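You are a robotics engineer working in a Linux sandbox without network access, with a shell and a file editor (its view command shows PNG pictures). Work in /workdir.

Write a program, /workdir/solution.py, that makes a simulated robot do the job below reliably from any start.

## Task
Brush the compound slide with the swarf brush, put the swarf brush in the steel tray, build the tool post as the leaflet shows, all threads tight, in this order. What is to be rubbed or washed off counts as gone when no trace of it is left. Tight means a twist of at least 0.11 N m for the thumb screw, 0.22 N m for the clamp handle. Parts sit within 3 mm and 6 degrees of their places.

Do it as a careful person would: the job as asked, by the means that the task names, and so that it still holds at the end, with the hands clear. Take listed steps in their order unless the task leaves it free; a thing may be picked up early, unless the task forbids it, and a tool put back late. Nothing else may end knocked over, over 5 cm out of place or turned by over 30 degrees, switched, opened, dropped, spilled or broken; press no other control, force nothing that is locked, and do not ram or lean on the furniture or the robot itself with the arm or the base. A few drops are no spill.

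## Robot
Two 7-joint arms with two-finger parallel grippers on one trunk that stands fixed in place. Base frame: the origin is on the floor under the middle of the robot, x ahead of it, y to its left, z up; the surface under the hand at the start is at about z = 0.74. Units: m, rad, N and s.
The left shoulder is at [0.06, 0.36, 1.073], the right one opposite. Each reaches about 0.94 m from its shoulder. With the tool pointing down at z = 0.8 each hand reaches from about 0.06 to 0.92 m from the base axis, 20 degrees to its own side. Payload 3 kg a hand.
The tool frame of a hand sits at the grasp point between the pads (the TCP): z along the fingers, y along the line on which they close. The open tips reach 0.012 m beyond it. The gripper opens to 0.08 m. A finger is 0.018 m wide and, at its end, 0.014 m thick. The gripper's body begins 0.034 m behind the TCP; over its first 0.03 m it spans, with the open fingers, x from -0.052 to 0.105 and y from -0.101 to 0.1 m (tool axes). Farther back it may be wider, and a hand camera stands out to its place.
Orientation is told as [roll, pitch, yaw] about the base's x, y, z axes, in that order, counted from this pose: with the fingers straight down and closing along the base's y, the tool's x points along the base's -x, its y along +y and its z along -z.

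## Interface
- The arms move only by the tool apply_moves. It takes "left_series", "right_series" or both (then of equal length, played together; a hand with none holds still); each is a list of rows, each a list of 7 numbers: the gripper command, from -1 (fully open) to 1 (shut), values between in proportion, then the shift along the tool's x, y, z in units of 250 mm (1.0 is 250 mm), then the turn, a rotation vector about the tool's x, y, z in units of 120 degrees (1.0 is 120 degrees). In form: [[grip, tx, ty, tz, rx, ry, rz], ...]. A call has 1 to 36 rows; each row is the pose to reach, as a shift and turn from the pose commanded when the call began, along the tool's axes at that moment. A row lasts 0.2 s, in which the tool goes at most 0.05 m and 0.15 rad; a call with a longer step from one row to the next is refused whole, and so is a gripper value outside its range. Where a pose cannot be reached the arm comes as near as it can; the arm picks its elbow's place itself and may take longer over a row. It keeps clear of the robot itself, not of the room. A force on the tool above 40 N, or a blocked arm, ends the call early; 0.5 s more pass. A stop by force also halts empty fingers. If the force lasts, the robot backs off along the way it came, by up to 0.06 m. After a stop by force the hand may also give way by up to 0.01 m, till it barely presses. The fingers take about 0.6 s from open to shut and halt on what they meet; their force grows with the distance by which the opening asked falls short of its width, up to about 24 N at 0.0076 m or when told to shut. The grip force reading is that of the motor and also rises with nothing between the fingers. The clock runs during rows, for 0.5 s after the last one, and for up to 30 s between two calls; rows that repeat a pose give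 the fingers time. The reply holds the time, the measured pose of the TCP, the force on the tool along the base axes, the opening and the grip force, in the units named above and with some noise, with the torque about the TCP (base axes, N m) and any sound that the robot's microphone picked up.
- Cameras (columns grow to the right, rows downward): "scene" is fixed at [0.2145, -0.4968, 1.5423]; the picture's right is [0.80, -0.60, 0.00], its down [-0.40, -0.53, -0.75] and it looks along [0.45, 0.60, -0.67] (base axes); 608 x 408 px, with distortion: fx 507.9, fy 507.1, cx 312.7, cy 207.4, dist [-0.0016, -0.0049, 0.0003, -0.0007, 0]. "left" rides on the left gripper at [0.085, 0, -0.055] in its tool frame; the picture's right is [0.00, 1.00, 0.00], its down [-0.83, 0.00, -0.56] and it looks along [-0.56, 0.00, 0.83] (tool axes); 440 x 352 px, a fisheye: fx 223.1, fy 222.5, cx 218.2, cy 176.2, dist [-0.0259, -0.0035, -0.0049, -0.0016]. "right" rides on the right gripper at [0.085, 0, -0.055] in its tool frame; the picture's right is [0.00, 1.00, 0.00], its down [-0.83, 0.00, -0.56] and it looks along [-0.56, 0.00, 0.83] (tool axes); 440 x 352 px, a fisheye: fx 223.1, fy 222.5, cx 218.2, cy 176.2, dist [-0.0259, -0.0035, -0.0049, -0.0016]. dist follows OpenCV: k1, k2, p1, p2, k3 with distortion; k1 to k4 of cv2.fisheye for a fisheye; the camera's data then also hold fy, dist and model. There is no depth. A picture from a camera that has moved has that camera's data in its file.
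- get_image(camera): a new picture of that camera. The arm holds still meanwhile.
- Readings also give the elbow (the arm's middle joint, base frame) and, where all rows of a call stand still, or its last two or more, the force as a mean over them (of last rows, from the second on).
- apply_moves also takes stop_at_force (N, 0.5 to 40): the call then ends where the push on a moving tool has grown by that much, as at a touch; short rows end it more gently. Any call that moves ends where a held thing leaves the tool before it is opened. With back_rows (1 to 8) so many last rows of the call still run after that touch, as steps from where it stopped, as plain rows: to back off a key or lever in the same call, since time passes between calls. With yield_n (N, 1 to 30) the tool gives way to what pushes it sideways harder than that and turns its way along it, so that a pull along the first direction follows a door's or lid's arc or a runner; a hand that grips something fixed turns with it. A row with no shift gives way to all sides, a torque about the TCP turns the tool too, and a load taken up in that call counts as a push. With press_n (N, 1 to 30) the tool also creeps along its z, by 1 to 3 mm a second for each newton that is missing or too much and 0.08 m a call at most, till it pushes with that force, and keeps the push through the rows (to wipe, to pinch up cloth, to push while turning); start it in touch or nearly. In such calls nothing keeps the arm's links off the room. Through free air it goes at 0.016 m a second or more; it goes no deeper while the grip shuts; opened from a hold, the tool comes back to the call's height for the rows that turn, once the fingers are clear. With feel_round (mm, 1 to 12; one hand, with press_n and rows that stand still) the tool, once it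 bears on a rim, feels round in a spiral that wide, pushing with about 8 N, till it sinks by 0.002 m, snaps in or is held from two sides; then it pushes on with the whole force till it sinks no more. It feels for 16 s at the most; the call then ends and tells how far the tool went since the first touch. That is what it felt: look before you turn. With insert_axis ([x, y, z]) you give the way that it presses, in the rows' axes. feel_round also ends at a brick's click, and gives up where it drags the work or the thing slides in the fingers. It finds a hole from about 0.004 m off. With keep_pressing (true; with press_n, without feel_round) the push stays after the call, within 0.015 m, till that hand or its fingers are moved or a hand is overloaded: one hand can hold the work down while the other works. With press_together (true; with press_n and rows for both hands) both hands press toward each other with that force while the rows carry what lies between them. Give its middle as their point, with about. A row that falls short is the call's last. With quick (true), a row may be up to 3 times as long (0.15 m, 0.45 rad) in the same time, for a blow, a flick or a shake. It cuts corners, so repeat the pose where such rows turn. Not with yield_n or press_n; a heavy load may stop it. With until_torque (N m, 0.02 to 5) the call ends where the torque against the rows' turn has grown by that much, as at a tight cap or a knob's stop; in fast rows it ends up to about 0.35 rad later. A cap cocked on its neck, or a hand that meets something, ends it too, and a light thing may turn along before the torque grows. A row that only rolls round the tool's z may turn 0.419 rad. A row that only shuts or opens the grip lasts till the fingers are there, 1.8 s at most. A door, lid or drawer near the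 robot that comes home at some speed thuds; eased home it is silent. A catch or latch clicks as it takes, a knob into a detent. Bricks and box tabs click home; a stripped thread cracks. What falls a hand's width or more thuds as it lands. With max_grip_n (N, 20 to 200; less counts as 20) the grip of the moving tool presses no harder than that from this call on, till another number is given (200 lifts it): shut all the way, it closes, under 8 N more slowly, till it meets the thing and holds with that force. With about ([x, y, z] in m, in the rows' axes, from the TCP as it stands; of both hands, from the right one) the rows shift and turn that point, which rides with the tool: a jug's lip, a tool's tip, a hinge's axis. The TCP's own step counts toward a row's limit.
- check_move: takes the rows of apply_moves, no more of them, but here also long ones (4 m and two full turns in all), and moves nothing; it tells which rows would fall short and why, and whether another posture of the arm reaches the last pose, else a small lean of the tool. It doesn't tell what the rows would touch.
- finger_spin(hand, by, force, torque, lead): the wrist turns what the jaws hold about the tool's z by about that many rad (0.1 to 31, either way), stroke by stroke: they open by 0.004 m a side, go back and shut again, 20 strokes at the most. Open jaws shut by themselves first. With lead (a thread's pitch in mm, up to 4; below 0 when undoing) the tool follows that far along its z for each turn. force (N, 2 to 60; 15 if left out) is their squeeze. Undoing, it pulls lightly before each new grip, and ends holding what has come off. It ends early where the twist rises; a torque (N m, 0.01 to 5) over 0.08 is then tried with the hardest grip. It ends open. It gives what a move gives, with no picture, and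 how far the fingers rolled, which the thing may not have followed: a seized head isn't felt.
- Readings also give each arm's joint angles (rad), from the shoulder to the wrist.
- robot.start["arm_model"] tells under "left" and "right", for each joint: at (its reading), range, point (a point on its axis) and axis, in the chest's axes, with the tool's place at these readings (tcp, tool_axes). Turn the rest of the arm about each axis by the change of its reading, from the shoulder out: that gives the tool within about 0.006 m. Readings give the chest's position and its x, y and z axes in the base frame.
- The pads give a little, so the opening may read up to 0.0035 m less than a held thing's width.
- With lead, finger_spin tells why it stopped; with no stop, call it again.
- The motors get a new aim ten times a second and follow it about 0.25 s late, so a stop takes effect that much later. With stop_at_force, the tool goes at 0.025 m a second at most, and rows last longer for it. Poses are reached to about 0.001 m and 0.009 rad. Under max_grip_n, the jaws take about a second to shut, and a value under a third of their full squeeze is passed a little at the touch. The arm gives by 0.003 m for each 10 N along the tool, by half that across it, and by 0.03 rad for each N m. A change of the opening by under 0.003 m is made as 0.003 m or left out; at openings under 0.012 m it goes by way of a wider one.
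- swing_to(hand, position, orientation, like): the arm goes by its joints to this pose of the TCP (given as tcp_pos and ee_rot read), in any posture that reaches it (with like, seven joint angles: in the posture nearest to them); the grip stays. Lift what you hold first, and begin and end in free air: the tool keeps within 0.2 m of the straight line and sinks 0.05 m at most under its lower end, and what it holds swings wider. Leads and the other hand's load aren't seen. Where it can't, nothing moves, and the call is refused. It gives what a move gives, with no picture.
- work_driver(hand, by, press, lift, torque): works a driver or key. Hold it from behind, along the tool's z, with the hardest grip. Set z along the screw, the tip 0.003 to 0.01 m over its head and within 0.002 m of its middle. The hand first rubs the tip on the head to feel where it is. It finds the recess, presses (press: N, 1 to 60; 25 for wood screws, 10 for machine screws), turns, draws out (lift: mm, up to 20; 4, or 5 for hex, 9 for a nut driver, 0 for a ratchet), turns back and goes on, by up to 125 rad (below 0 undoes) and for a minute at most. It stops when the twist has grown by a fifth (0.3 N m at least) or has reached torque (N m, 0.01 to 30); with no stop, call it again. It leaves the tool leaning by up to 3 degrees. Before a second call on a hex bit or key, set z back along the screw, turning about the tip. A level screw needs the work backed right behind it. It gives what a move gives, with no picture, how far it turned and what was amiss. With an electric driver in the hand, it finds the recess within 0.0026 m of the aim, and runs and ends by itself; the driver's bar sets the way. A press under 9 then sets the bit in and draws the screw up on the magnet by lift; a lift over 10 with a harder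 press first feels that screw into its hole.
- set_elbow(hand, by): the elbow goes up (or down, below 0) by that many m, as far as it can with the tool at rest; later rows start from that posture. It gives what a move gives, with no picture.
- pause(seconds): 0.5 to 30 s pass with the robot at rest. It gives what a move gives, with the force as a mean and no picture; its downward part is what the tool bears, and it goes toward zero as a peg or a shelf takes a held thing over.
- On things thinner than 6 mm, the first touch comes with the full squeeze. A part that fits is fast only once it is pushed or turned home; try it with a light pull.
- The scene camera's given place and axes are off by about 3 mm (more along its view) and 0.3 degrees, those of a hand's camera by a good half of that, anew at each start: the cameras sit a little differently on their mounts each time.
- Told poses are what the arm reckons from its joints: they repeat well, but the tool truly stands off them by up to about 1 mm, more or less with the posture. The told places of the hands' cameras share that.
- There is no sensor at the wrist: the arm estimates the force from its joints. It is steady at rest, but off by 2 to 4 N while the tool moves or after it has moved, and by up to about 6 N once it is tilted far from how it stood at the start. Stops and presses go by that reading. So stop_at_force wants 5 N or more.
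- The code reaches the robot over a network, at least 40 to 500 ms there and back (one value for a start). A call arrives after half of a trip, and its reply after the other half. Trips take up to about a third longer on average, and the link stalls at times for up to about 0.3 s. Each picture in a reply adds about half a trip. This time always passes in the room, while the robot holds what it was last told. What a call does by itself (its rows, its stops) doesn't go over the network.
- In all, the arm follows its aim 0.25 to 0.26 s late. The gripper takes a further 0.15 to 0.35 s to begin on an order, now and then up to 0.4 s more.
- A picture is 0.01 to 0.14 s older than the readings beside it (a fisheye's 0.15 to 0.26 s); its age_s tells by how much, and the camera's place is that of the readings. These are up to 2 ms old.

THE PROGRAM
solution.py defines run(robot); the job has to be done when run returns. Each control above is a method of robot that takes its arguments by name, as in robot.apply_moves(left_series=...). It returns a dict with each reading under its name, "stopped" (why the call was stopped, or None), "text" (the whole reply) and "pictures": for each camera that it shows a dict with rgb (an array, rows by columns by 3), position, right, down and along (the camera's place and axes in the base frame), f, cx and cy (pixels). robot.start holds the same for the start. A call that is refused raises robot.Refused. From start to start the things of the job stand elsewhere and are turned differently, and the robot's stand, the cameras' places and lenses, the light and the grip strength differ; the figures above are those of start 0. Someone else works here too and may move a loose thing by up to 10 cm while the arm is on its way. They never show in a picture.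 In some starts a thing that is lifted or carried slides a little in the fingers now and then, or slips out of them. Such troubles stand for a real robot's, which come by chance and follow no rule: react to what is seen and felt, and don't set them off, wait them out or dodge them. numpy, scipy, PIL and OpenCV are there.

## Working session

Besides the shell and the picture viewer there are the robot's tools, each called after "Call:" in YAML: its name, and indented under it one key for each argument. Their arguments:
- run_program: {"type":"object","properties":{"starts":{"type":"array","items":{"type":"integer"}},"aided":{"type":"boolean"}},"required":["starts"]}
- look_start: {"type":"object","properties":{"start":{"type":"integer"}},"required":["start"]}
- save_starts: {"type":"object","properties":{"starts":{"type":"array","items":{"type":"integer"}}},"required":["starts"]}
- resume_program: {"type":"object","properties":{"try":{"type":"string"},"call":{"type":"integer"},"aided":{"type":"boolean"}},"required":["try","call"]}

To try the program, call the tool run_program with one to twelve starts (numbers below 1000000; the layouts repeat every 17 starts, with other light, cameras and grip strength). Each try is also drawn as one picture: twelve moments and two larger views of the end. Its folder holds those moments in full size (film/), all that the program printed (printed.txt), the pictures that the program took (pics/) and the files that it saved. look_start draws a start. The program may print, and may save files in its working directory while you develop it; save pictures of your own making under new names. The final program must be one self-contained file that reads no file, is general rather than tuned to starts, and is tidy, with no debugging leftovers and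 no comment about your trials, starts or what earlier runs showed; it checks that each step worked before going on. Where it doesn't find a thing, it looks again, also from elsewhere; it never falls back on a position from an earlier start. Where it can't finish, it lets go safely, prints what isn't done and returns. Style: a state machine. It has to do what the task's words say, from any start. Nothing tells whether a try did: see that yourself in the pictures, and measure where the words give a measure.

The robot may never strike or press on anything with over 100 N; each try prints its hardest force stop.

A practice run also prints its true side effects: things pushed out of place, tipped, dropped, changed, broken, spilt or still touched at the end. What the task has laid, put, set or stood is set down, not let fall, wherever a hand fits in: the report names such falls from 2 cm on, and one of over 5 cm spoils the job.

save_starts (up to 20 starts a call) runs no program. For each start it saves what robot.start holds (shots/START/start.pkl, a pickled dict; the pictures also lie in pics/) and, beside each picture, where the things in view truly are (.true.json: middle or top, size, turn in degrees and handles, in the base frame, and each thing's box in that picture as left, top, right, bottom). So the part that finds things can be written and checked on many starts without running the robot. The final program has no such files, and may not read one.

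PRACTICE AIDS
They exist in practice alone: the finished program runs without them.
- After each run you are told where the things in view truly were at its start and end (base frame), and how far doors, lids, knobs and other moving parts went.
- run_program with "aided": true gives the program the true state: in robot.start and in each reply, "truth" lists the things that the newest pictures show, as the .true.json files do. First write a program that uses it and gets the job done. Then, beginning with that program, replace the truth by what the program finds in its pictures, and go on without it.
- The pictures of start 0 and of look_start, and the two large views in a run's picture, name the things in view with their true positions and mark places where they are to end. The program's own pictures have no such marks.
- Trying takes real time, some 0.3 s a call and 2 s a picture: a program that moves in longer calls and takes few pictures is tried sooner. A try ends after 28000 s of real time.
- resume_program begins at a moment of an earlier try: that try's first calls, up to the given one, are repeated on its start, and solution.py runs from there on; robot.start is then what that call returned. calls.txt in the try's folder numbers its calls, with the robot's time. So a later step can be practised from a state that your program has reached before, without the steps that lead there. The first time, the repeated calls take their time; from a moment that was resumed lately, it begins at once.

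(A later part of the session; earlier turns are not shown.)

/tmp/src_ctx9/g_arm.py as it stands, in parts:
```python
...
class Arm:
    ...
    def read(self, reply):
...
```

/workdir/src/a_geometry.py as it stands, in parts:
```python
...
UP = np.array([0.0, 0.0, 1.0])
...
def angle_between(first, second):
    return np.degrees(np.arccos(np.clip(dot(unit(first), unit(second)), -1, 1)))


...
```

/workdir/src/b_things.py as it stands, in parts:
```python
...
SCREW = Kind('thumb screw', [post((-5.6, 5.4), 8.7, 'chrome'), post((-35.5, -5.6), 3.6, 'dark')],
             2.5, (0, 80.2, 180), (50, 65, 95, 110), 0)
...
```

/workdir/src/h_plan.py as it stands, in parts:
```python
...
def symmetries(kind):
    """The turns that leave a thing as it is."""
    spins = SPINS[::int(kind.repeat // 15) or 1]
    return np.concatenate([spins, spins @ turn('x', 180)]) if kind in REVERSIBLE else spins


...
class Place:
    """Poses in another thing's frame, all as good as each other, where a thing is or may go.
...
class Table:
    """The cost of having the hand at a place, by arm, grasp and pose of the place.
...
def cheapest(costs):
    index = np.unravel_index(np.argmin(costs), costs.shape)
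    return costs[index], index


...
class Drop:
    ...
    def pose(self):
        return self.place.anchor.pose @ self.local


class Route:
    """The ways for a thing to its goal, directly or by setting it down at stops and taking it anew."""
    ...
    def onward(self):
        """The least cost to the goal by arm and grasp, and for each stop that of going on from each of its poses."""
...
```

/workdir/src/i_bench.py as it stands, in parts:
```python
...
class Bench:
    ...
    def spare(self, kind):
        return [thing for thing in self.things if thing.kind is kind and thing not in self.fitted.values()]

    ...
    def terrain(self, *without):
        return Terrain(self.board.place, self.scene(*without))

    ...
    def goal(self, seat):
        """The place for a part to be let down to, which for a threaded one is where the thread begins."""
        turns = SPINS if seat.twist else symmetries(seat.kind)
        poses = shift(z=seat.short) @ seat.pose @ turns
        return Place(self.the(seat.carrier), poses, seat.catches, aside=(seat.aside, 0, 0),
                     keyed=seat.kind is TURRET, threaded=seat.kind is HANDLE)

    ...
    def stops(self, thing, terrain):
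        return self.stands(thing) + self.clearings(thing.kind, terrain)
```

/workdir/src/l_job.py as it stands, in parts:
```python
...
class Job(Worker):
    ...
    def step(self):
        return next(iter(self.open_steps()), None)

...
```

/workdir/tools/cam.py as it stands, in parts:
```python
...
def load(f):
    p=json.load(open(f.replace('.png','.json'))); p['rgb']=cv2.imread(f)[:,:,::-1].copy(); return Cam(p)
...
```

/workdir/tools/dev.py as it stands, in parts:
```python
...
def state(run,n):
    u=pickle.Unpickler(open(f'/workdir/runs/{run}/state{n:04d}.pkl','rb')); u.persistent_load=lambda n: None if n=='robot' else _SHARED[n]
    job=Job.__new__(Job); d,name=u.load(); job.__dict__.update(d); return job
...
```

```bash
cd /workdir; python3 - <<'EOF'
import pickle
f=open('runs/034_start57/views.pkl','rb'); last=None
while True:
    try: v=pickle.load(f)
    except EOFError: break
    s=[(x['centre'],x['tilt']) for x in v['truth'] if x['name']=='thumb screw' and x['centre'][0]<0.64]
    if s and s!=last: print(v['n'],s); last=s
EOF
grep "====" runs/034_start57/log.txt | head -8; grep SLID runs/03[124]*/log.txt -A1 | grep -v "^--" | paste - - | sed 's/runs.//; s/.log.txt//g; s/\t.*err/ err/; s/  */ /g; s/tilt.*//' | awk '{k=$1 $4 $5; print}' | cut -c1-150
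```

```text
4 [([0.558, 0.098, 0.747], 80), ([0.594, 0.272, 0.755], 110)]
47 [([0.558, 0.098, 0.747], 80)]
545 [([0.323, -0.744, 0.007], 80)]
[0 0s] ==== ORIENT  real 0s
[0 0s] ==== SURVEY  real 1s
[31 62s] ==== SECURE  real 112s
[79 194s] ==== BRUSH  real 297s
[111 282s] ==== STOW  real 430s
[119 302s] ==== FIT index pin real 455s
[164 403s] ==== FIT centre sleeve real 564s
[187 455s] ==== FIT tool turret real 633s
031_start34:[55 151s] hold thumb screw kept 0.42 slid 0.6 [-0.23 0.6 4.37] SLID opening 16.4 err [1.4 0.3 0.2] 
031_start34:[113 311s] hold index pin kept -0.0 slid -0.0 [ 0. -0. -0.] SLID opening 6.6 err [0. 0.9 0.2] 
031_start34:[179 477s] hold index pin kept -0.0 slid -0.0 [0. 0. 0.] SLID opening 6.6 err [ 0.9 1.2 -0.2] 
031_start34:[330 854s] hold red tool kept 0.19 slid 0.42 [-5.36 3.34 4.93] SLID opening 11.9 err [ 3.2 3. -0.9] 
031_start34:[332 858s] hold red tool kept 0.08 slid 0.42 [-5.72 2.85 4.93] SLID opening 11.9 err [ 4. 2.9 -0.4] 
031_start34:[383 978s] hold red tool kept 0.27 slid 0.57 [ 0.37 0.61 -4.76] SLID opening 11.5 err [-0.1 0.5 -0.2] 
031_start34:[385 982s] hold red tool kept 0.39 slid 0.63 [ 0.55 0.61 -5.13] SLID opening 11.5 err [ 0.5 -0. 0.5] 
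031_start34:[572 1471s] hold thumb screw kept -0.0 slid -0.0 [-0. 0. 0.] SLID opening 16.8 err [0.6 0. 2.2] 
031_start35:[177 414s] hold index pin kept -0.0 slid -0.0 [ 0. 0. -0.] SLID opening 6.6 err [0.2 0.9 0.1] 
031_start36:[48 121s] hold thumb screw kept 0.35 slid 0.51 [0.64 0.4 2.53] SLID opening 16.8 err [-1.1 -0. 0.4] 
031_start36:[224 536s] hold index pin kept 0.26 slid 0.42 [-0.05 0.41 -5.55] SLID opening 6.7 err [ 0.7 -0.1 -0.7] 
031_start36:[228 542s] hold index pin kept -0.0 slid -0.0 [0. 0. 0.] SLID opening 6.7 err [-0.5 0.6 -0.2] 
031_start36:[232 550s] hold index pin kept -0.0 slid -0.0 [0. 0. 0.] SLID opening 6.7 err [-0.6 0.8 -0.1] 
031_start36:[245 580s] hold index pin kept 0.21 slid 0.4 [-0.39 -0.61 15.96] SLID opening 6.7 err [-1.9 2.8 0.4] 
031_start36:[294 681s] hold index pin kept 0.37 slid 0.53 [-0.27 -0.08 -4.75] SLID opening 6.7 err [ 0.3 0. -0.3] 
031_start36:[298 687s] hold index pin kept 0.4 slid 0.58 [-0.33 -0.05 -5.01] SLID opening 6.7 err [-0. -0.6 0.1] 
031_start38:[51 122s] hold thumb screw kept 0.43 slid 0.59 [-2.28 1.64 0.14] SLID opening 16.8 err [ 0.3 0.1 -2. ] 
031_start38:[93 217s] hold swarf brush kept 0.25 slid 0.43 [ 1.05 -1.12 2.74] SLID opening 17.3 err [-2.8 0.9 3.7] 
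031_start38:[135 321s] hold index pin kept -0.0 slid -0.0 [ 0. 0. -0.] SLID opening 6.7 err [ 0.5 1. -0.7] 
031_start38:[343 730s] hold thumb screw kept -0.0 slid -0.0 [ 0. -0. -0.] SLID opening 16.5 err [-0.3 -0.1 1.2] 
032_start40:[227 587s] hold blue tool kept 0.05 slid 0.43 [-1. 3.37 10.71] SLID opening 11.6 err [ 0.9 -1. 0.3] 
032_start40:[229 590s] hold blue tool kept -0.09 slid 0.39 [-1.36 3.54 10.42] SLID opening 11.6 err [ 1.1 -1.2 0.2] 
032_start41:[103 266s] hold swarf brush kept 0.15 slid 0.38 [ 0.7 -0.69 4.44] SLID opening 17.0 err [-0.3 -0.2 3.3] 
032_start41:[110 289s] hold swarf brush kept -0.02 slid 0.36 [2.02 0.49 7.32] SLID opening 17.0 err [-1. -1.3 3.2] 
032_start41:[112 295s] hold swarf brush kept 0.06 slid 0.29 [1.19 0.75 6.96] SLID opening 17.0 err [-4.1 2.8 0.8] 
032_start41:[254 593s] hold blue tool kept -0.05 slid 0.62 [ 1.17 2.12 -18.49] SLID opening 11.9 err [-0.8 1.2 -0.8] 
032_start41:[256 596s] hold blue tool kept -0.03 slid 0.65 [ 0.91 1.94 -18.1 ] SLID opening 11.9 err [-0.1 0.9 0.4] 
032_start41:[900 2071s] hold clamp handle kept 0.28 slid 0.46 [-0.38 -0.83 5. ] SLID opening 27.3 err [ 0.5 -0.9 1.3] 
032_start41:[902 2074s] hold clamp handle kept 0.3 slid 0.47 [-0.18 -0.97 5.61] SLID opening 27.3 err [ 0.2 -1.5 0.1] 
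032_start45:[49 129s] hold swarf brush kept 0.32 slid 0.49 [0.93 0.48 1.55] SLID opening 16.9 err [-0.4 0.4 2.8] 
032_start45:[69 185s] hold swarf brush kept 0.33 slid 0.55 [ 1.84 0.45 -2.52] SLID opening 16.9 err [-1.5 -0.9 -0.3] 
032_start45:[409 916s] hold thumb screw kept 0.16 slid 0.35 [-0.29 -0.94 3.85] SLID opening 16.5 err [-0.9 -1.3 0.6] 
032_start45:[496 1140s] hold thumb screw kept 0.24 slid 0.4 [ 0.45 1.72 -2.57] SLID opening 16.3 err [-0.6 -1. -0.7] 
032_start47:[57 148s] hold swarf brush kept 0.11 slid 0.33 [ 2.04 -0.31 3.72] SLID opening 17.2 err [1.2 3.4 3.3] 
032_start47:[136 322s] hold index pin kept -0.0 slid -0.0 [0. 0. 0.] SLID opening 6.6 err [ 0.5 -0. 0.1] 
032_start47:[140 331s] hold index pin kept -0.0 slid -0.0 [ 0. -0. -0.] SLID opening 6.6 err [0.4 0.2 0.2] 
032_start47:[145 343s] hold index pin kept -0.0 slid -0.0 [0. 0. 0.] SLID opening 6.6 err [0.2 0.2 0.4] 
032_start47:[295 656s] hold blue tool kept 0.05 slid 0.38 [-0.55 -0.04 4.71] SLID opening 11.7 err [ 0.1 -0. 0.3] 
032_start47:[297 659s] hold blue tool kept 0.1 slid 0.33 [-0.67 0.15 4.5 ] SLID opening 11.7 err [ 0.4 -0.2 0.3] 
032_start47:[518 1184s] hold thumb screw kept -0.0 slid 0.41 [-0.1 7.73 6.13] SLID opening 16.8 err [ 2.5 3.4 -3.4] 
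032_start48:[113 275s] hold index pin kept -0.0 slid -0.0 [ 0. -0. -0.] SLID opening 6.6 err [ 0.7 -0.1 -0.3] 
032_start48:[497 1101s] hold thumb screw kept -0.0 slid -0.0 [-0. 0. 0.] SLID opening 16.5 err [ 0.3 -0.4 0.7] 
032_start49:[57 147s] hold thumb screw kept 0.12 slid 0.58 [-0.32 0.94 -7.77] SLID opening 16.8 err [-1.8 -1.2 0.3] 
032_start49:[76 194s] hold swarf brush kept 0.14 slid 0.34 [ 1.3 -0.72 2.53] SLID opening 16.8 err [-3.3 0.8 3.2] 
032_start49:[78 200s] hold swarf brush kept 0.15 slid 0.33 [ 2.05 -1.02 3.07] SLID opening 16.8 err [0. 3. 3.3] 
032_start49:[85 224s] hold swarf brush kept 0.15 slid 0.32 [ 1.98 -1.2 2.81] SLID opening 16.8 err [-0.1 3. 4.2] 
032_start49:[92 248s] hold swarf brush kept 0.11 slid 0.31 [ 1.77 -0.77 2.69] SLID opening 16.8 err [0.1 2.9 3.1] 
032_start49:[158 405s] hold index pin kept -0.0 slid -0.0 [ 0. 0. -0.] SLID opening 6.6 err [-1.4 0. 0.2] 
032_start49:[183 460s] hold centre sleeve kept 0.06 slid 0.49 [0.56 1.75 3.2 ] SLID opening 19.1 err [-0.7 -0.7 0.2] 
032_start49:[188 479s] hold centre sleeve kept 0.28 slid 0.73 [1.46 1.78 3.79] SLID opening 19.1 err [-0.5 0. -0.2] 
032_start49:[564 1392s] hold thumb screw kept -0.3 slid -0.06 [ 0.37 -3.5 -42.45] SLID opening 16.8 err [5.6 5.6 9.8] 
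032_start49:[570 1405s] hold thumb screw kept 0.1 slid 0.25 [ 1.33 1.92 -3.11] SLID opening 16.8 err [ 1.1 1.6 -0.4] 
032_start49:[575 1417s] hold thumb screw kept 0.13 slid 0.3 [-0.82 7.11 -4.49] SLID opening 16.4 err [-2.4 6.8 0.3] 
032_start49:[579 1424s] hold thumb screw kept 0.07 slid 0.26 [ 1.12 2.39 -6.32] SLID opening 16.4 err [0.1 2.8 2.7] 
032_start49:[581 1428s] hold thumb screw kept 0.01 slid 0.26 [ 2.95 4.01 -3.9 ] SLID opening 16.4 err [-0.6 2.8 -0.1] 
032_start49:[597 1467s] hold thumb screw kept 0.07 slid 0.36 [ 2.65 3.76 -3.02] SLID opening 16.4 err [-0.2 2. 0.2] 
032_start49:[725 1799s] hold thumb screw kept 0.26 slid 0.41 [ 5.46 6.17 -3.39] SLID opening 16.4 err [2.1 4.2 6.7] 
032_start49:[727 1802s] hold thumb screw kept 0.24 slid 0.43 [ 5.05 6.89 -2.53] SLID opening 16.4 err [1.3 3.5 6.1] 
032_start49:[731 1809s] hold thumb screw kept 0.24 slid 0.41 [ 4.92 6.77 -2.23] SLID opening 16.4 err [1.6 3.5 5.6] 
032_start49:[762 1884s] hold thumb screw kept 0.08 slid 0.28 [ 4.57 7.13 -5.7 ] SLID opening 16.4 err [1.9 2.6 5.1] 
032_start49:[766 1891s] hold thumb screw kept 0.06 slid 0.27 [ 4.02 8.01 -6.56] SLID opening 16.4 err [1.4 3. 4.8] 
034_start37:[534 1356s] hold thumb screw kept 0.14 slid 0.37 [-0.08 0.78 -9.11] SLID opening 16.8 err [2.8 2.7 1.1] 
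034_start39:[71 207s] hold swarf brush kept 0.17 slid 0.35 [ 0.78 -0.55 2.78] SLID opening 16.9 err [-0.8 -2.5 2.2] 
034_start39:[78 230s] hold swarf brush kept 0.19 slid 0.36 [ 1.81 -0.2 2.63] SLID opening 16.9 err [-1. -3. 2.7] 
034_start39:[85 252s] hold swarf brush kept 0.02 slid 0.24 [1.79 1.16 7.23] SLID opening 16.9 err [-1.6 -3.9 3. ] 
034_start65:[51 121s] hold thumb screw kept 0.28 slid 0.44 [-0.39 0.86 -4.3 ] SLID opening 17.0 err [-1.1 -0. -1.2] 
034_start65:[133 305s] hold index pin kept -0.0 slid 0.28 [-10.01 -4.05 -42.08] SLID opening 7.0 err [ 12.8 -12. 8. ] 
034_start65:[137 316s] hold index pin kept -0.0 slid 0.26 [-10.09 -4.31 -36.49] SLID opening 7.0 err [ 11.5 -11.7 7.2] 
034_start65:[204 465s] hold index pin kept -0.0 slid 0.26 [-10.05 -4.2 -36.31] SLID opening 7.0 err [ 11.2 -10.9 6. ] 
```

```bash
cd /workdir; cat tools/dev.py | head -60; cat tools/plan.py; cat tools/ed.py; cat tools/mc.py
```

```text
import sys,glob,pickle,json,time,os
exec(''.join(open(f).read() for f in sorted(glob.glob('/workdir/src/[a-y]_*.py'))))
np.set_printoptions(precision=2,suppress=True,linewidth=170)
def grid(ims,n):
    ims=list(ims); h=max(i.shape[0] for i in ims); w=max(i.shape[1] for i in ims)
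    ims=[np.pad(i,((0,h-i.shape[0]),(0,w-i.shape[1]),(0,0))) for i in ims]
    while len(ims)%n: ims.append(ims[0]*0)
    return np.vstack([np.hstack(ims[i:i+n]) for i in range(0,len(ims),n)])
def save(im,name='a'): cv2.imwrite(f'/workdir/view/{name}.png',np.ascontiguousarray(np.clip(im,0,255).astype(np.uint8)[:,:,::-1]))
CAM=np.eye(4); CAM[:3,3]=85,0,-55; _a=np.radians(34.2); CAM[:3,:3]=np.array([[0,1,0],[-np.cos(_a),0,-np.sin(_a)],[-np.sin(_a),0,np.cos(_a)]]).T
def mkview(p,lens,opening=80):
    v=View(p,lens,None); v.hand=Thing(hand_kind(opening),v.told@inv(CAM)); v.raw=p['rgb']; return v
def loadpic(f):
    p=json.load(open(f.replace('.png','.json'))); p['rgb']=cv2.imread(f)[:,:,::-1].copy(); return p
def survey(L):
    yc,d=pickle.load(open(f'/workdir/data/L{L}.pkl','rb'))
    lenses={s:Lens(p) for s,p,t in d[:2]}
    truth={}
    for s,p,t in d:
        for x in (t['things'] if isinstance(t,dict) else t):
            if 'centre' in x: truth[(x['name'],tuple(np.round(x['centre'],2)))]=x
    return yc*1000,lenses,[mkview(p,lenses[s]) for s,p,t in d],list(truth.values())
def overlay(v,things,scene=None,centre=None,half=40,scale=4,edges=False):
    scene=things if scene is None else scene
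    if centre is None: x0,y0,w,h=0,0,440,352
    else:
        c=v.project(np.array(centre,float)); x0,y0=int(c[0])-half,int(c[1])-half; w=h=2*half
    M=np.array([[scale,0,-x0*scale+scale/2-.5],[0,scale,-y0*scale+scale/2-.5]],float)
    im=cv2.warpAffine(getattr(v,'raw',v.rgb).astype(np.uint8),M,(int(w*scale),int(h*scale)),flags=cv2.INTER_CUBIC)
    for t in things:
        if t is v.hand:
            P=np.concatenate([s.creases(2)[:,0] for s in t.shapes()])
        else: P=find_edges(v,t,scene,2).points
        for u in v.project(P)@M[:,:2].T+M[:,2]: cv2.circle(im,(int(u[0]*8),int(u[1]*8)),8 if scale>2 else 4,(0,255,255),-1,cv2.LINE_AA,3)
    return im
from scipy.spatial import cKDTree
def shapefit(build,p,cases,reach=3,sigma=1.5,pose_slack=None):
    """one GN step on the dict of params p; cases = [(thing, views, scene)]; poses are marginalised"""
    names=list(p); K=build(p); Ks=[build({**p,n:p[n]+1e-3}) for n in names]
    H=np.eye(len(names))/sigma**2; b=np.zeros(len(names))
    for thing,views,scene in cases:
        thing.kind=K; A=[];E=[]
        for v in views:
            e=find_edges(v,thing,scene,reach)
            if not len(e.points): continue
            o=thing.outline(v.eye)[:,0]; idx=cKDTree(o).query(e.points)[1]; J=[]
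            for k in Ks:
                o2=Thing(k,thing.pose).outline(v.eye)[:,0]
                J.append(np.sum((o2-o)[idx]*e.slopes,1)/1e-3 if len(o2)==len(o) else np.zeros(len(idx)))
            J=np.array(J).T; J[np.abs(J)>20]=0
            A.append(np.c_[J,e.slopes,np.cross(e.points-thing.place,e.slopes)]); E.append(e)
        if not A: continue
        A=np.concatenate(A); e=Edges(*(np.concatenate([getattr(x,n) for x in E]) for n in Edges.__annotations__))
        t,s=e.match(np.zeros(len(A)),reach*0.45); W=A.T*s/4; h=W@A; g=W@t; n=len(names)
        h[n:,n:]+=np.diag(1/(LEVEL if pose_slack is None else pose_slack)**2); S=h[:n,n:]@inv(h[n:,n:]); H+=h[:n,:n]-S@h[n:,:n]; b+=g[:n]-S@g[n:]
    d=np.linalg.solve(H,b); return {n:p[n]+x for n,x in zip(names,d)},np.sqrt(np.diag(inv(H)))
def show(p): print({k:round(float(v),1) for k,v in p.items()})
def staged(L):
    yc,lenses,views,truth=survey(L)
    slide=Thing(SLIDE,shift(770,yc+20,781)@turn('z',90) if L!=6 else shift(834,yc+17,781)@turn('z',35))
exec(open('/workdir/tools/dev.py').read())
TRACE=False
nod=lambda *s: np.zeros(s)
def one(L):
    b,arms=bench_of(L); out=[]; t0=time.time()
    def bring(th,goal,keep=False):
        s=th.kind.name.split()[-1 if th.kind not in(RED_TOOL,BLUE_TOOL) else 0][:3]+':'; p0=point_in(inv(b.board.pose),th.place).round().astype(int).tolist()
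        try:
            for hop in range(4):
                T=b.terrain(th); R=Route(th.kind,goal,b.stops(th,T),T,arms,nod)
                p=R.pick(th); arm,G,hand,w=p.arm,inv(p.hold),p.hand,p.width; arm.load=th; arm.hold=inv(G); arm.width=w; arm.square=True
                c=appraise(hand[None],np.array([w]),T,[arm])[0][0,0]
                d=R.drop(arm); place,pose=d.place,d.local; th.pose=place.anchor.pose@pose; h2=th.pose@G; arm.load=None
                c2=appraise(h2[None],np.array([w]),T,[arm])[0][0,0]
                s+=f"{arm.side[0]}{angle_between(hand[:3,2],-UP):.0f}/{angle_between(h2[:3,2],-UP):.0f}"+(f"({c:.0f},{c2:.0f})" if max(c,c2)>3 else '')+('' if w==PINCHES[th.kind][0].width else f'w{w:.0f}')+('' if R.grasps is grasps_of(th.kind) else f'AWK{R.grasps.costs[np.argmin(np.abs(R.grasps.poses-G).sum((1,2)))]:.1f}')+(f'^{d.lift}' if d.lift else '')+('' if place is goal else '>S>' if place.catches else '>F>')
                if place is goal: break
        except Setback as e: s+='FAIL'+str(e)[:8]+str(p0); th.pose=goal.anchor.pose@goal.poses[0]
        out.append(s)
    br=b.the(BRUSH); p=br.pose; bring(br,b.sweep(b.terrain(br))); br.pose=p; bring(br,b.tray_place())
    for seat in SEATS:
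        th=b.spare(seat.kind)[0]; bring(th,b.goal(seat)); b.fitted[seat]=th
        if seat.kind is TURRET: th.pose=b.seat_pose(seat)
        if seat.twist:
            T=b.terrain(th); t=Table(Place(th,SPINS,threaded=True),grasps_of(th.kind),T,arms); c,i=cheapest((t.costs+grasps_of(th.kind).costs[:,None])[:,:,:(1 if seat.kind is HANDLE else 24)])
            out[-1]+=f'[{t.runs[i]*15}@{angle_between(t.hands[i[1:]][:3,2],-UP):.0f},{c:.0f}]'; th.pose=b.seat_pose(seat)
    print(f'L{L} {time.time()-t0:.0f}s',' '.join(out),flush=True)
from multiprocessing import Pool
cv2.setNumThreads(1)
t=time.time(); print({k.name:len(grasps_of(k).poses) for k in PINCHES},time.time()-t)
Pool(2).map(one,list(map(int,sys.argv[1].split(','))) if len(sys.argv)>1 else range(17),1)
import glob
def _f(f): return f if '/' in f else glob.glob(f'/workdir/src/{f}*')[0]
def sub(f,a,b,n=1):
    f=_f(f); s=open(f).read(); assert s.count(a)==n,(f,a,s.count(a)); open(f,'w').write(s.replace(a,b))
def between(f,a,b,new):
    f=_f(f); s=open(f).read(); assert s.count(a)==1,(f,a,s.count(a)); i=s.index(a); j=len(s) if b is None else s.index(b,i+1); open(f,'w').write(s[:i]+new+s[j:])
"""Monte Carlo of dropped parts: can they be picked?"""
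exec(open('/workdir/tools/dev.py').read())
TRACE=False
nod=lambda *s: np.zeros(s)
rng=np.random.default_rng(int(sys.argv[1])); t0=time.time()
while time.time()-t0<float(sys.argv[2]):
    L=int(rng.integers(17)); b,arms=bench_of(L); k=int(rng.integers(len(SEATS)))
    b.the(BRUSH).pose=b.the(TRAY).pose@shift(z=11)
    for seat in SEATS[:k]:
        th=b.spare(seat.kind)[0]; b.fitted[seat]=th; th.pose=b.seat_pose(seat)
    seat=SEATS[k]; th=b.spare(seat.kind)[0]; T=b.terrain(th); a,z=th.place.copy(),b.seat_pose(seat)[:3,3]
    rests={PIN:(90,),SLEEVE:(90,),SCREW:(80.2,),HANDLE:LYING,COLLAR:(0,0,90),RED_TOOL:(0,(0,90),(0,180),(0,-90)),BLUE_TOOL:(0,(0,90),(0,180),(0,-90)),TURRET:(0,0,90,180)}.get(th.kind,(0,))
    for _ in range(200):
        rest=rests[rng.integers(len(rests))]
        p=a+(z-a)*rng.uniform()+rng.normal(0,25,3); P=shift(p[0],p[1],0)@turn('z',rng.uniform(0,360))@tilted(rest)
        pts=apply(P,th.kind.skin[0]); h=T.height(pts)
        if np.ptp(h)<0.5: break
    else: continue
    th.pose=shift(z=h.max()-pts[:,2].min())@P; s=''; p0=point_in(inv(b.board.pose),th.place).round().astype(int).tolist(); hd=heading(P); goal=b.goal(seat); t1=time.time()
    try:
        for hop in range(4):
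            T=b.terrain(th); R=Route(th.kind,goal,b.stops(th,T),T,arms,nod)
            p=R.pick(th); arm,G,hand,w=p.arm,inv(p.hold),p.hand,p.width; arm.load=th; arm.hold=inv(G); arm.width=w; arm.square=True
            c=appraise(hand[None],np.array([w]),T,[arm])[0][0,0]; s+=f"{arm.side[0]}{angle_between(hand[:3,2],-UP):.0f}w{w:.0f}({c:.0f})"
            d=R.drop(arm); th.pose=d.pose; arm.load=None
            s+=(f'^{d.lift}' if d.lift else '')+(' OK' if d.place is goal else '>S>' if d.place.catches else '>F>')
            if d.place is goal: break
    except Setback as e: s+=' FAIL '+str(e)[:8]
    print(f'L{L}',th.kind.name,rest,p0,f'{hd:.0f}',s,f'{time.time()-t1:.0f}s',flush=True)
```

```bash
cd /workdir; sed -n 60,200p tools/dev.py; export OMP_NUM_THREADS=1 OPENBLAS_NUM_THREADS=1; cat > /tmp/sk.py <<'EOF'
exec(open('/workdir/tools/dev.py').read())
nod=lambda *s: np.zeros(s)
for run,n in (('034_start37',441),('034_start37',295),('034_start65',372),('034_start57',526)):
    j=state(run,n); j=j[0] if isinstance(j,tuple) else j
    b=j.bench; th=b.spare(SCREW)[0]; seat=j.step.seat; T=b.terrain(th)
    print(run,n,th.place,'shank heading',np.degrees(np.arctan2(-th.pose[1,2],-th.pose[0,2])))
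    R=Route(SCREW,b.goal(seat),b.stops(th,T),T,j.arms,nod)
    for skew in (0,15,-15,30,-30):
        t=Table(Place(th,symmetries(SCREW)),R.grasps,T,j.arms,skew); c=t.costs+R.flaws[...,None]
        out=[f'min {c.min():.1f}']
        for name,on in (('direct',R.arrival),('any',R.onward[0])):
            k,i=cheapest(c+on[...,None]); H=t.hands[i[1:]]; out.append(f"{name} {k:.1f} (own {c[i]:.1f} flaw {R.flaws[i[:2]]:.1f} w{R.grasps.widths[i[1]]} tilt {angle_between(H[:3,2],-UP):.0f})")
        print('  ',skew,*out)
EOF
python3 /tmp/sk.py
```

```text
    slide=Thing(SLIDE,shift(770,yc+20,781)@turn('z',90) if L!=6 else shift(834,yc+17,781)@turn('z',35))
    oth=[Thing(TRAY,shift(745,yc+322,755)),Thing(BRUSH,shift(660,yc+155,768)@turn('z',-90)),Thing(BLUE_TOOL,shift(780,yc+232,768)),Thing(RED_TOOL,shift(785,yc-200,768)@turn('z',180)),Thing(WASHER,shift(660,yc-258,764))]
    if L not in(7,11,13,15): oth.append(Thing(HANDLE,shift(767,yc-275,773)))
    board=Thing(BOARD,shift(745,yc,755))
    fit({board:LEVEL,slide:LEVEL,**{l:MOUNT*1.5 for l in lenses.values()}},views,oth,(8,5,3,2))
    return yc,lenses,views,truth,board,slide,oth
NAMES={'steel tray':'tray','blue turning tool':'blue tool','red turning tool':'red tool'}
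MID={'thumb screw':(0,0,-15),'compound slide':(-60,0,22.3),'tray':(0,0,9),'swarf brush':(-30,0,0),'blue tool':(3,0,0),'red tool':(3,0,0),'clamp handle':(33,0,9)}
def compare(t,truth):
    c=point_in(t.pose,MID.get(t.kind.name,(0,0,0))); best=None
    for x in truth:
        if NAMES.get(x['name'],x['name'])==t.kind.name and 'centre' in x:
            e=c-np.array(x['centre'])*1000
            if best is None or norm(e)<norm(best[0]): best=(e,angle_between(t.pose[:3,2],UP)-x['tilt'],x)
    return best

def overview(L):
    s=pickle.load(open(f'/workdir/shots/{L}/start.pkl','rb'))
    vs=[mkview(s['pictures'][k],Lens(s['pictures'][k])) for k in('left','right')]
    pose,c=best_rectangle(vs,(1,1,-2),block((-140,140),(-360,285),(-15,0),'board'),spread_over(range(600,900,14),range(-350,350,14),755,range(-16,17,4)))
    board=Thing(BOARD,pose); o=fit({board:LEVEL,**{v.lens:MOUNT for v in vs}},vs,[],(10,6,3))
    pose,c2=best_rectangle(vs,(0,0,1),LEAFLET.shapes[0],board.pose@spread_over(range(150,300,12),range(-300,300,12),-15,range(-20,21,4)))
    lf=Thing(LEAFLET,pose); o2=fit({lf:LEVEL*2},vs,[board],(10,6,3))
    return board,lf
KINDS={k.name:k for k in (TABLE,LEAFLET,BOARD,TRAY,SLIDE,BRUSH,PIN,SLEEVE,TURRET,RED_TOOL,BLUE_TOOL,SCREW,WASHER,COLLAR,HANDLE)}
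def loaded(L):
    yc,lenses,views,truth=survey(L); ths,lp=pickle.load(open('/workdir/data/found.pkl','rb'))[L]
    for k in lp: lenses[k].pose=lp[k]
    return views,truth,[Thing(KINDS[n],p) for n,p in ths]
def near(views,c,n): 
    vs=[v for v in views if v.shows(np.array([c]),[])[0]]
    return sorted(vs,key=lambda v:norm(v.eye-c))[:n]
def label(im,t):
    im=np.ascontiguousarray(im); cv2.putText(im,str(t),(2,14),0,0.45,(255,255,255),1); return im
def trace(*a): 
    if TRACE: print(*[np.round(x,2) if isinstance(x,(np.ndarray,float)) else x for x in a])
TRACE=True
class FakeRobot:
    def __init__(s,L): s.start=pickle.load(open(f'/workdir/shots/{L}/start.pkl','rb'))
def bench_of(L):
    views,truth,sc=loaded(L); b=Bench(sc[0],sc[2]); b.things=sc[3:]; r=FakeRobot(L)
    return b,[Arm(r,'left'),Arm(r,'right')]
def offered(*a): pass
def seen(*a): pass
def swarfed(*a): pass
def notes(t): return t
import builtins; builtins._G=globals()
_SHARED = {f'k{k.name}': k for k in globals().copy().values() if isinstance(k, Kind)} | {f's{i}': s for i, s in enumerate(SEATS)}
def state(run,n):
    u=pickle.Unpickler(open(f'/workdir/runs/{run}/state{n:04d}.pkl','rb')); u.persistent_load=lambda n: None if n=='robot' else _SHARED[n]
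    job=Job.__new__(Job); d,name=u.load(); job.__dict__.update(d); return job
def pics(run,job,a,b):
    out=[]; f=open(f'/workdir/runs/{run}/views.pkl','rb')
    while f.peek(1):
        m=pickle.load(f)
        if a<=m['n']<=b:
            v=View.__new__(View); v.lens=job.arms[m['side']=='right'].lens; v.hand=Thing(hand_kind(m['opening']),m['hand']); v.told=m['told']; v.rgb=cv2.imdecode(m['rgb'],1).astype(np.float32); v.n=m['n']; v.colours=None; v.m=m; out.append(v)
    return out
034_start37 441 [ 872.14 -205.1   764.5 ] shank heading -74.83968289338166
   0 min 4.3 direct inf (own inf flaw 0.1 w18.0 tilt 80) any 11.5 (own 4.3 flaw 1.6 w18.0 tilt 18)
   15 min 5.8 direct 7.2 (own 5.8 flaw 0.8 w18.0 tilt 28) any 7.2 (own 5.8 flaw 0.8 w18.0 tilt 28)
   -15 min 13.4 direct inf (own inf flaw 0.1 w18.0 tilt 80) any inf (own inf flaw 0.1 w18.0 tilt 80)
   30 min 5.7 direct 7.1 (own 5.8 flaw 0.8 w18.0 tilt 28) any 7.1 (own 5.8 flaw 0.8 w18.0 tilt 28)
   -30 min 6.0 direct inf (own inf flaw 0.1 w18.0 tilt 80) any 13.6 (own 6.0 flaw 0.3 w18.0 tilt 25)
034_start37 295 [647.03   9.9  764.54] shank heading 1.3896928455562298
   0 min 5.2 direct inf (own inf flaw 0.1 w18.0 tilt 80) any 12.4 (own 5.2 flaw 4.3 w12.0 tilt 36)
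   15 min 6.5 direct inf (own inf flaw 0.1 w18.0 tilt 80) any 13.7 (own 6.5 flaw 4.1 w12.0 tilt 22)
   -15 min inf direct inf (own inf flaw 0.1 w18.0 tilt 80) any inf (own inf flaw 0.1 w18.0 tilt 80)
   30 min 8.2 direct inf (own inf flaw 0.1 w18.0 tilt 80) any 15.4 (own 8.2 flaw 4.1 w12.0 tilt 10)
   -30 min 8.8 direct 10.0 (own 9.3 flaw 2.3 w18.0 tilt 43) any 10.0 (own 9.3 flaw 2.3 w18.0 tilt 43)
034_start65 372 [843.07 207.75 764.59] shank heading -38.954088571309875
   0 min 11.6 direct inf (own inf flaw 0.1 w18.0 tilt 80) any 18.5 (own 11.6 flaw 7.9 w44.0 tilt 8)
   15 min inf direct inf (own inf flaw 0.1 w18.0 tilt 80) any inf (own inf flaw 0.1 w18.0 tilt 80)
   -15 min 8.1 direct 8.5 (own 8.1 flaw 1.6 w18.0 tilt 50) any 8.5 (own 8.1 flaw 1.6 w18.0 tilt 50)
   30 min 9.5 direct inf (own inf flaw 0.1 w18.0 tilt 80) any 16.3 (own 9.5 flaw 1.6 w18.0 tilt 6)
   -30 min 5.4 direct 6.7 (own 5.4 flaw 0.8 w18.0 tilt 28) any 6.7 (own 5.4 flaw 0.8 w18.0 tilt 28)
034_start57 526 [561.02  82.09 749.45] shank heading 102.62487216036487
   0 min 0.9 direct 5.0 (own 3.7 flaw 2.5 w18.0 tilt 30) any 5.0 (own 3.7 flaw 2.5 w18.0 tilt 30)
   15 min 2.7 direct 6.9 (own 5.6 flaw 2.5 w18.0 tilt 30) any 6.9 (own 5.6 flaw 2.5 w18.0 tilt 30)
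   -15 min 2.6 direct 6.6 (own 5.3 flaw 1.7 w18.0 tilt 30) any 6.6 (own 5.3 flaw 1.7 w18.0 tilt 30)
   30 min 4.6 direct 12.3 (own 11.0 flaw 2.5 w18.0 tilt 30) any 11.8 (own 4.6 flaw 0.5 w18.0 tilt 14)
   -30 min 7.9 direct inf (own inf flaw 0.1 w18.0 tilt 80) any 15.1 (own 7.9 flaw 3.5 w7.5 tilt 11)
```

```bash
cd /workdir; wc src/*; cat tools/build.py; cat tools/ed.py; ls
```

```text
   237   1307   9821 src/a_geometry.py
   137    927   6788 src/b_things.py
   150    929   7975 src/c_camera.py
    91    616   4765 src/d_fit.py
    34    299   1979 src/e_hand.py
   286   1802  14400 src/f_find.py
   241   1505  13056 src/g_arm.py
   277   1795  14265 src/h_plan.py
   136    791   6532 src/i_bench.py
   169   1179   9364 src/j_eyes.py
   328   1985  17230 src/k_work.py
   306   1369  13200 src/l_job.py
  2392  14504 119375 total
"""build.py [final | <run folder> <call>]"""
import sys,glob,re
src=''.join(open(f).read() for f in sorted(glob.glob('/workdir/src/[a-y]_*.py')))
if sys.argv[1:2]==['final']:
    src=re.sub(r'(?m)^ *(trace|seen|offered|enter|swarfed)\(.*\n','',src)
else:
    res=f"'/workdir/runs/{sys.argv[1]}/state{int(sys.argv[2]):04d}.pkl'" if len(sys.argv)>2 and sys.argv[1]!='-' else 'None'
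    src+=open('/workdir/tools/hooks.py').read()+f'RESUME={res}\n'+(open(sys.argv[3]).read() if len(sys.argv)>3 else '')
compile(src,'solution.py','exec'); open('/workdir/solution.py','w').write(src); print(len(src.split('\n')),'lines')
import glob
def _f(f): return f if '/' in f else glob.glob(f'/workdir/src/{f}*')[0]
def sub(f,a,b,n=1):
    f=_f(f); s=open(f).read(); assert s.count(a)==n,(f,a,s.count(a)); open(f,'w').write(s.replace(a,b))
def between(f,a,b,new):
    f=_f(f); s=open(f).read(); assert s.count(a)==1,(f,a,s.count(a)); i=s.index(a); j=len(s) if b is None else s.index(b,i+1); open(f,'w').write(s[:i]+new+s[j:])
data
pics
runs
shots
solution.py
src
start0
tools
view
```

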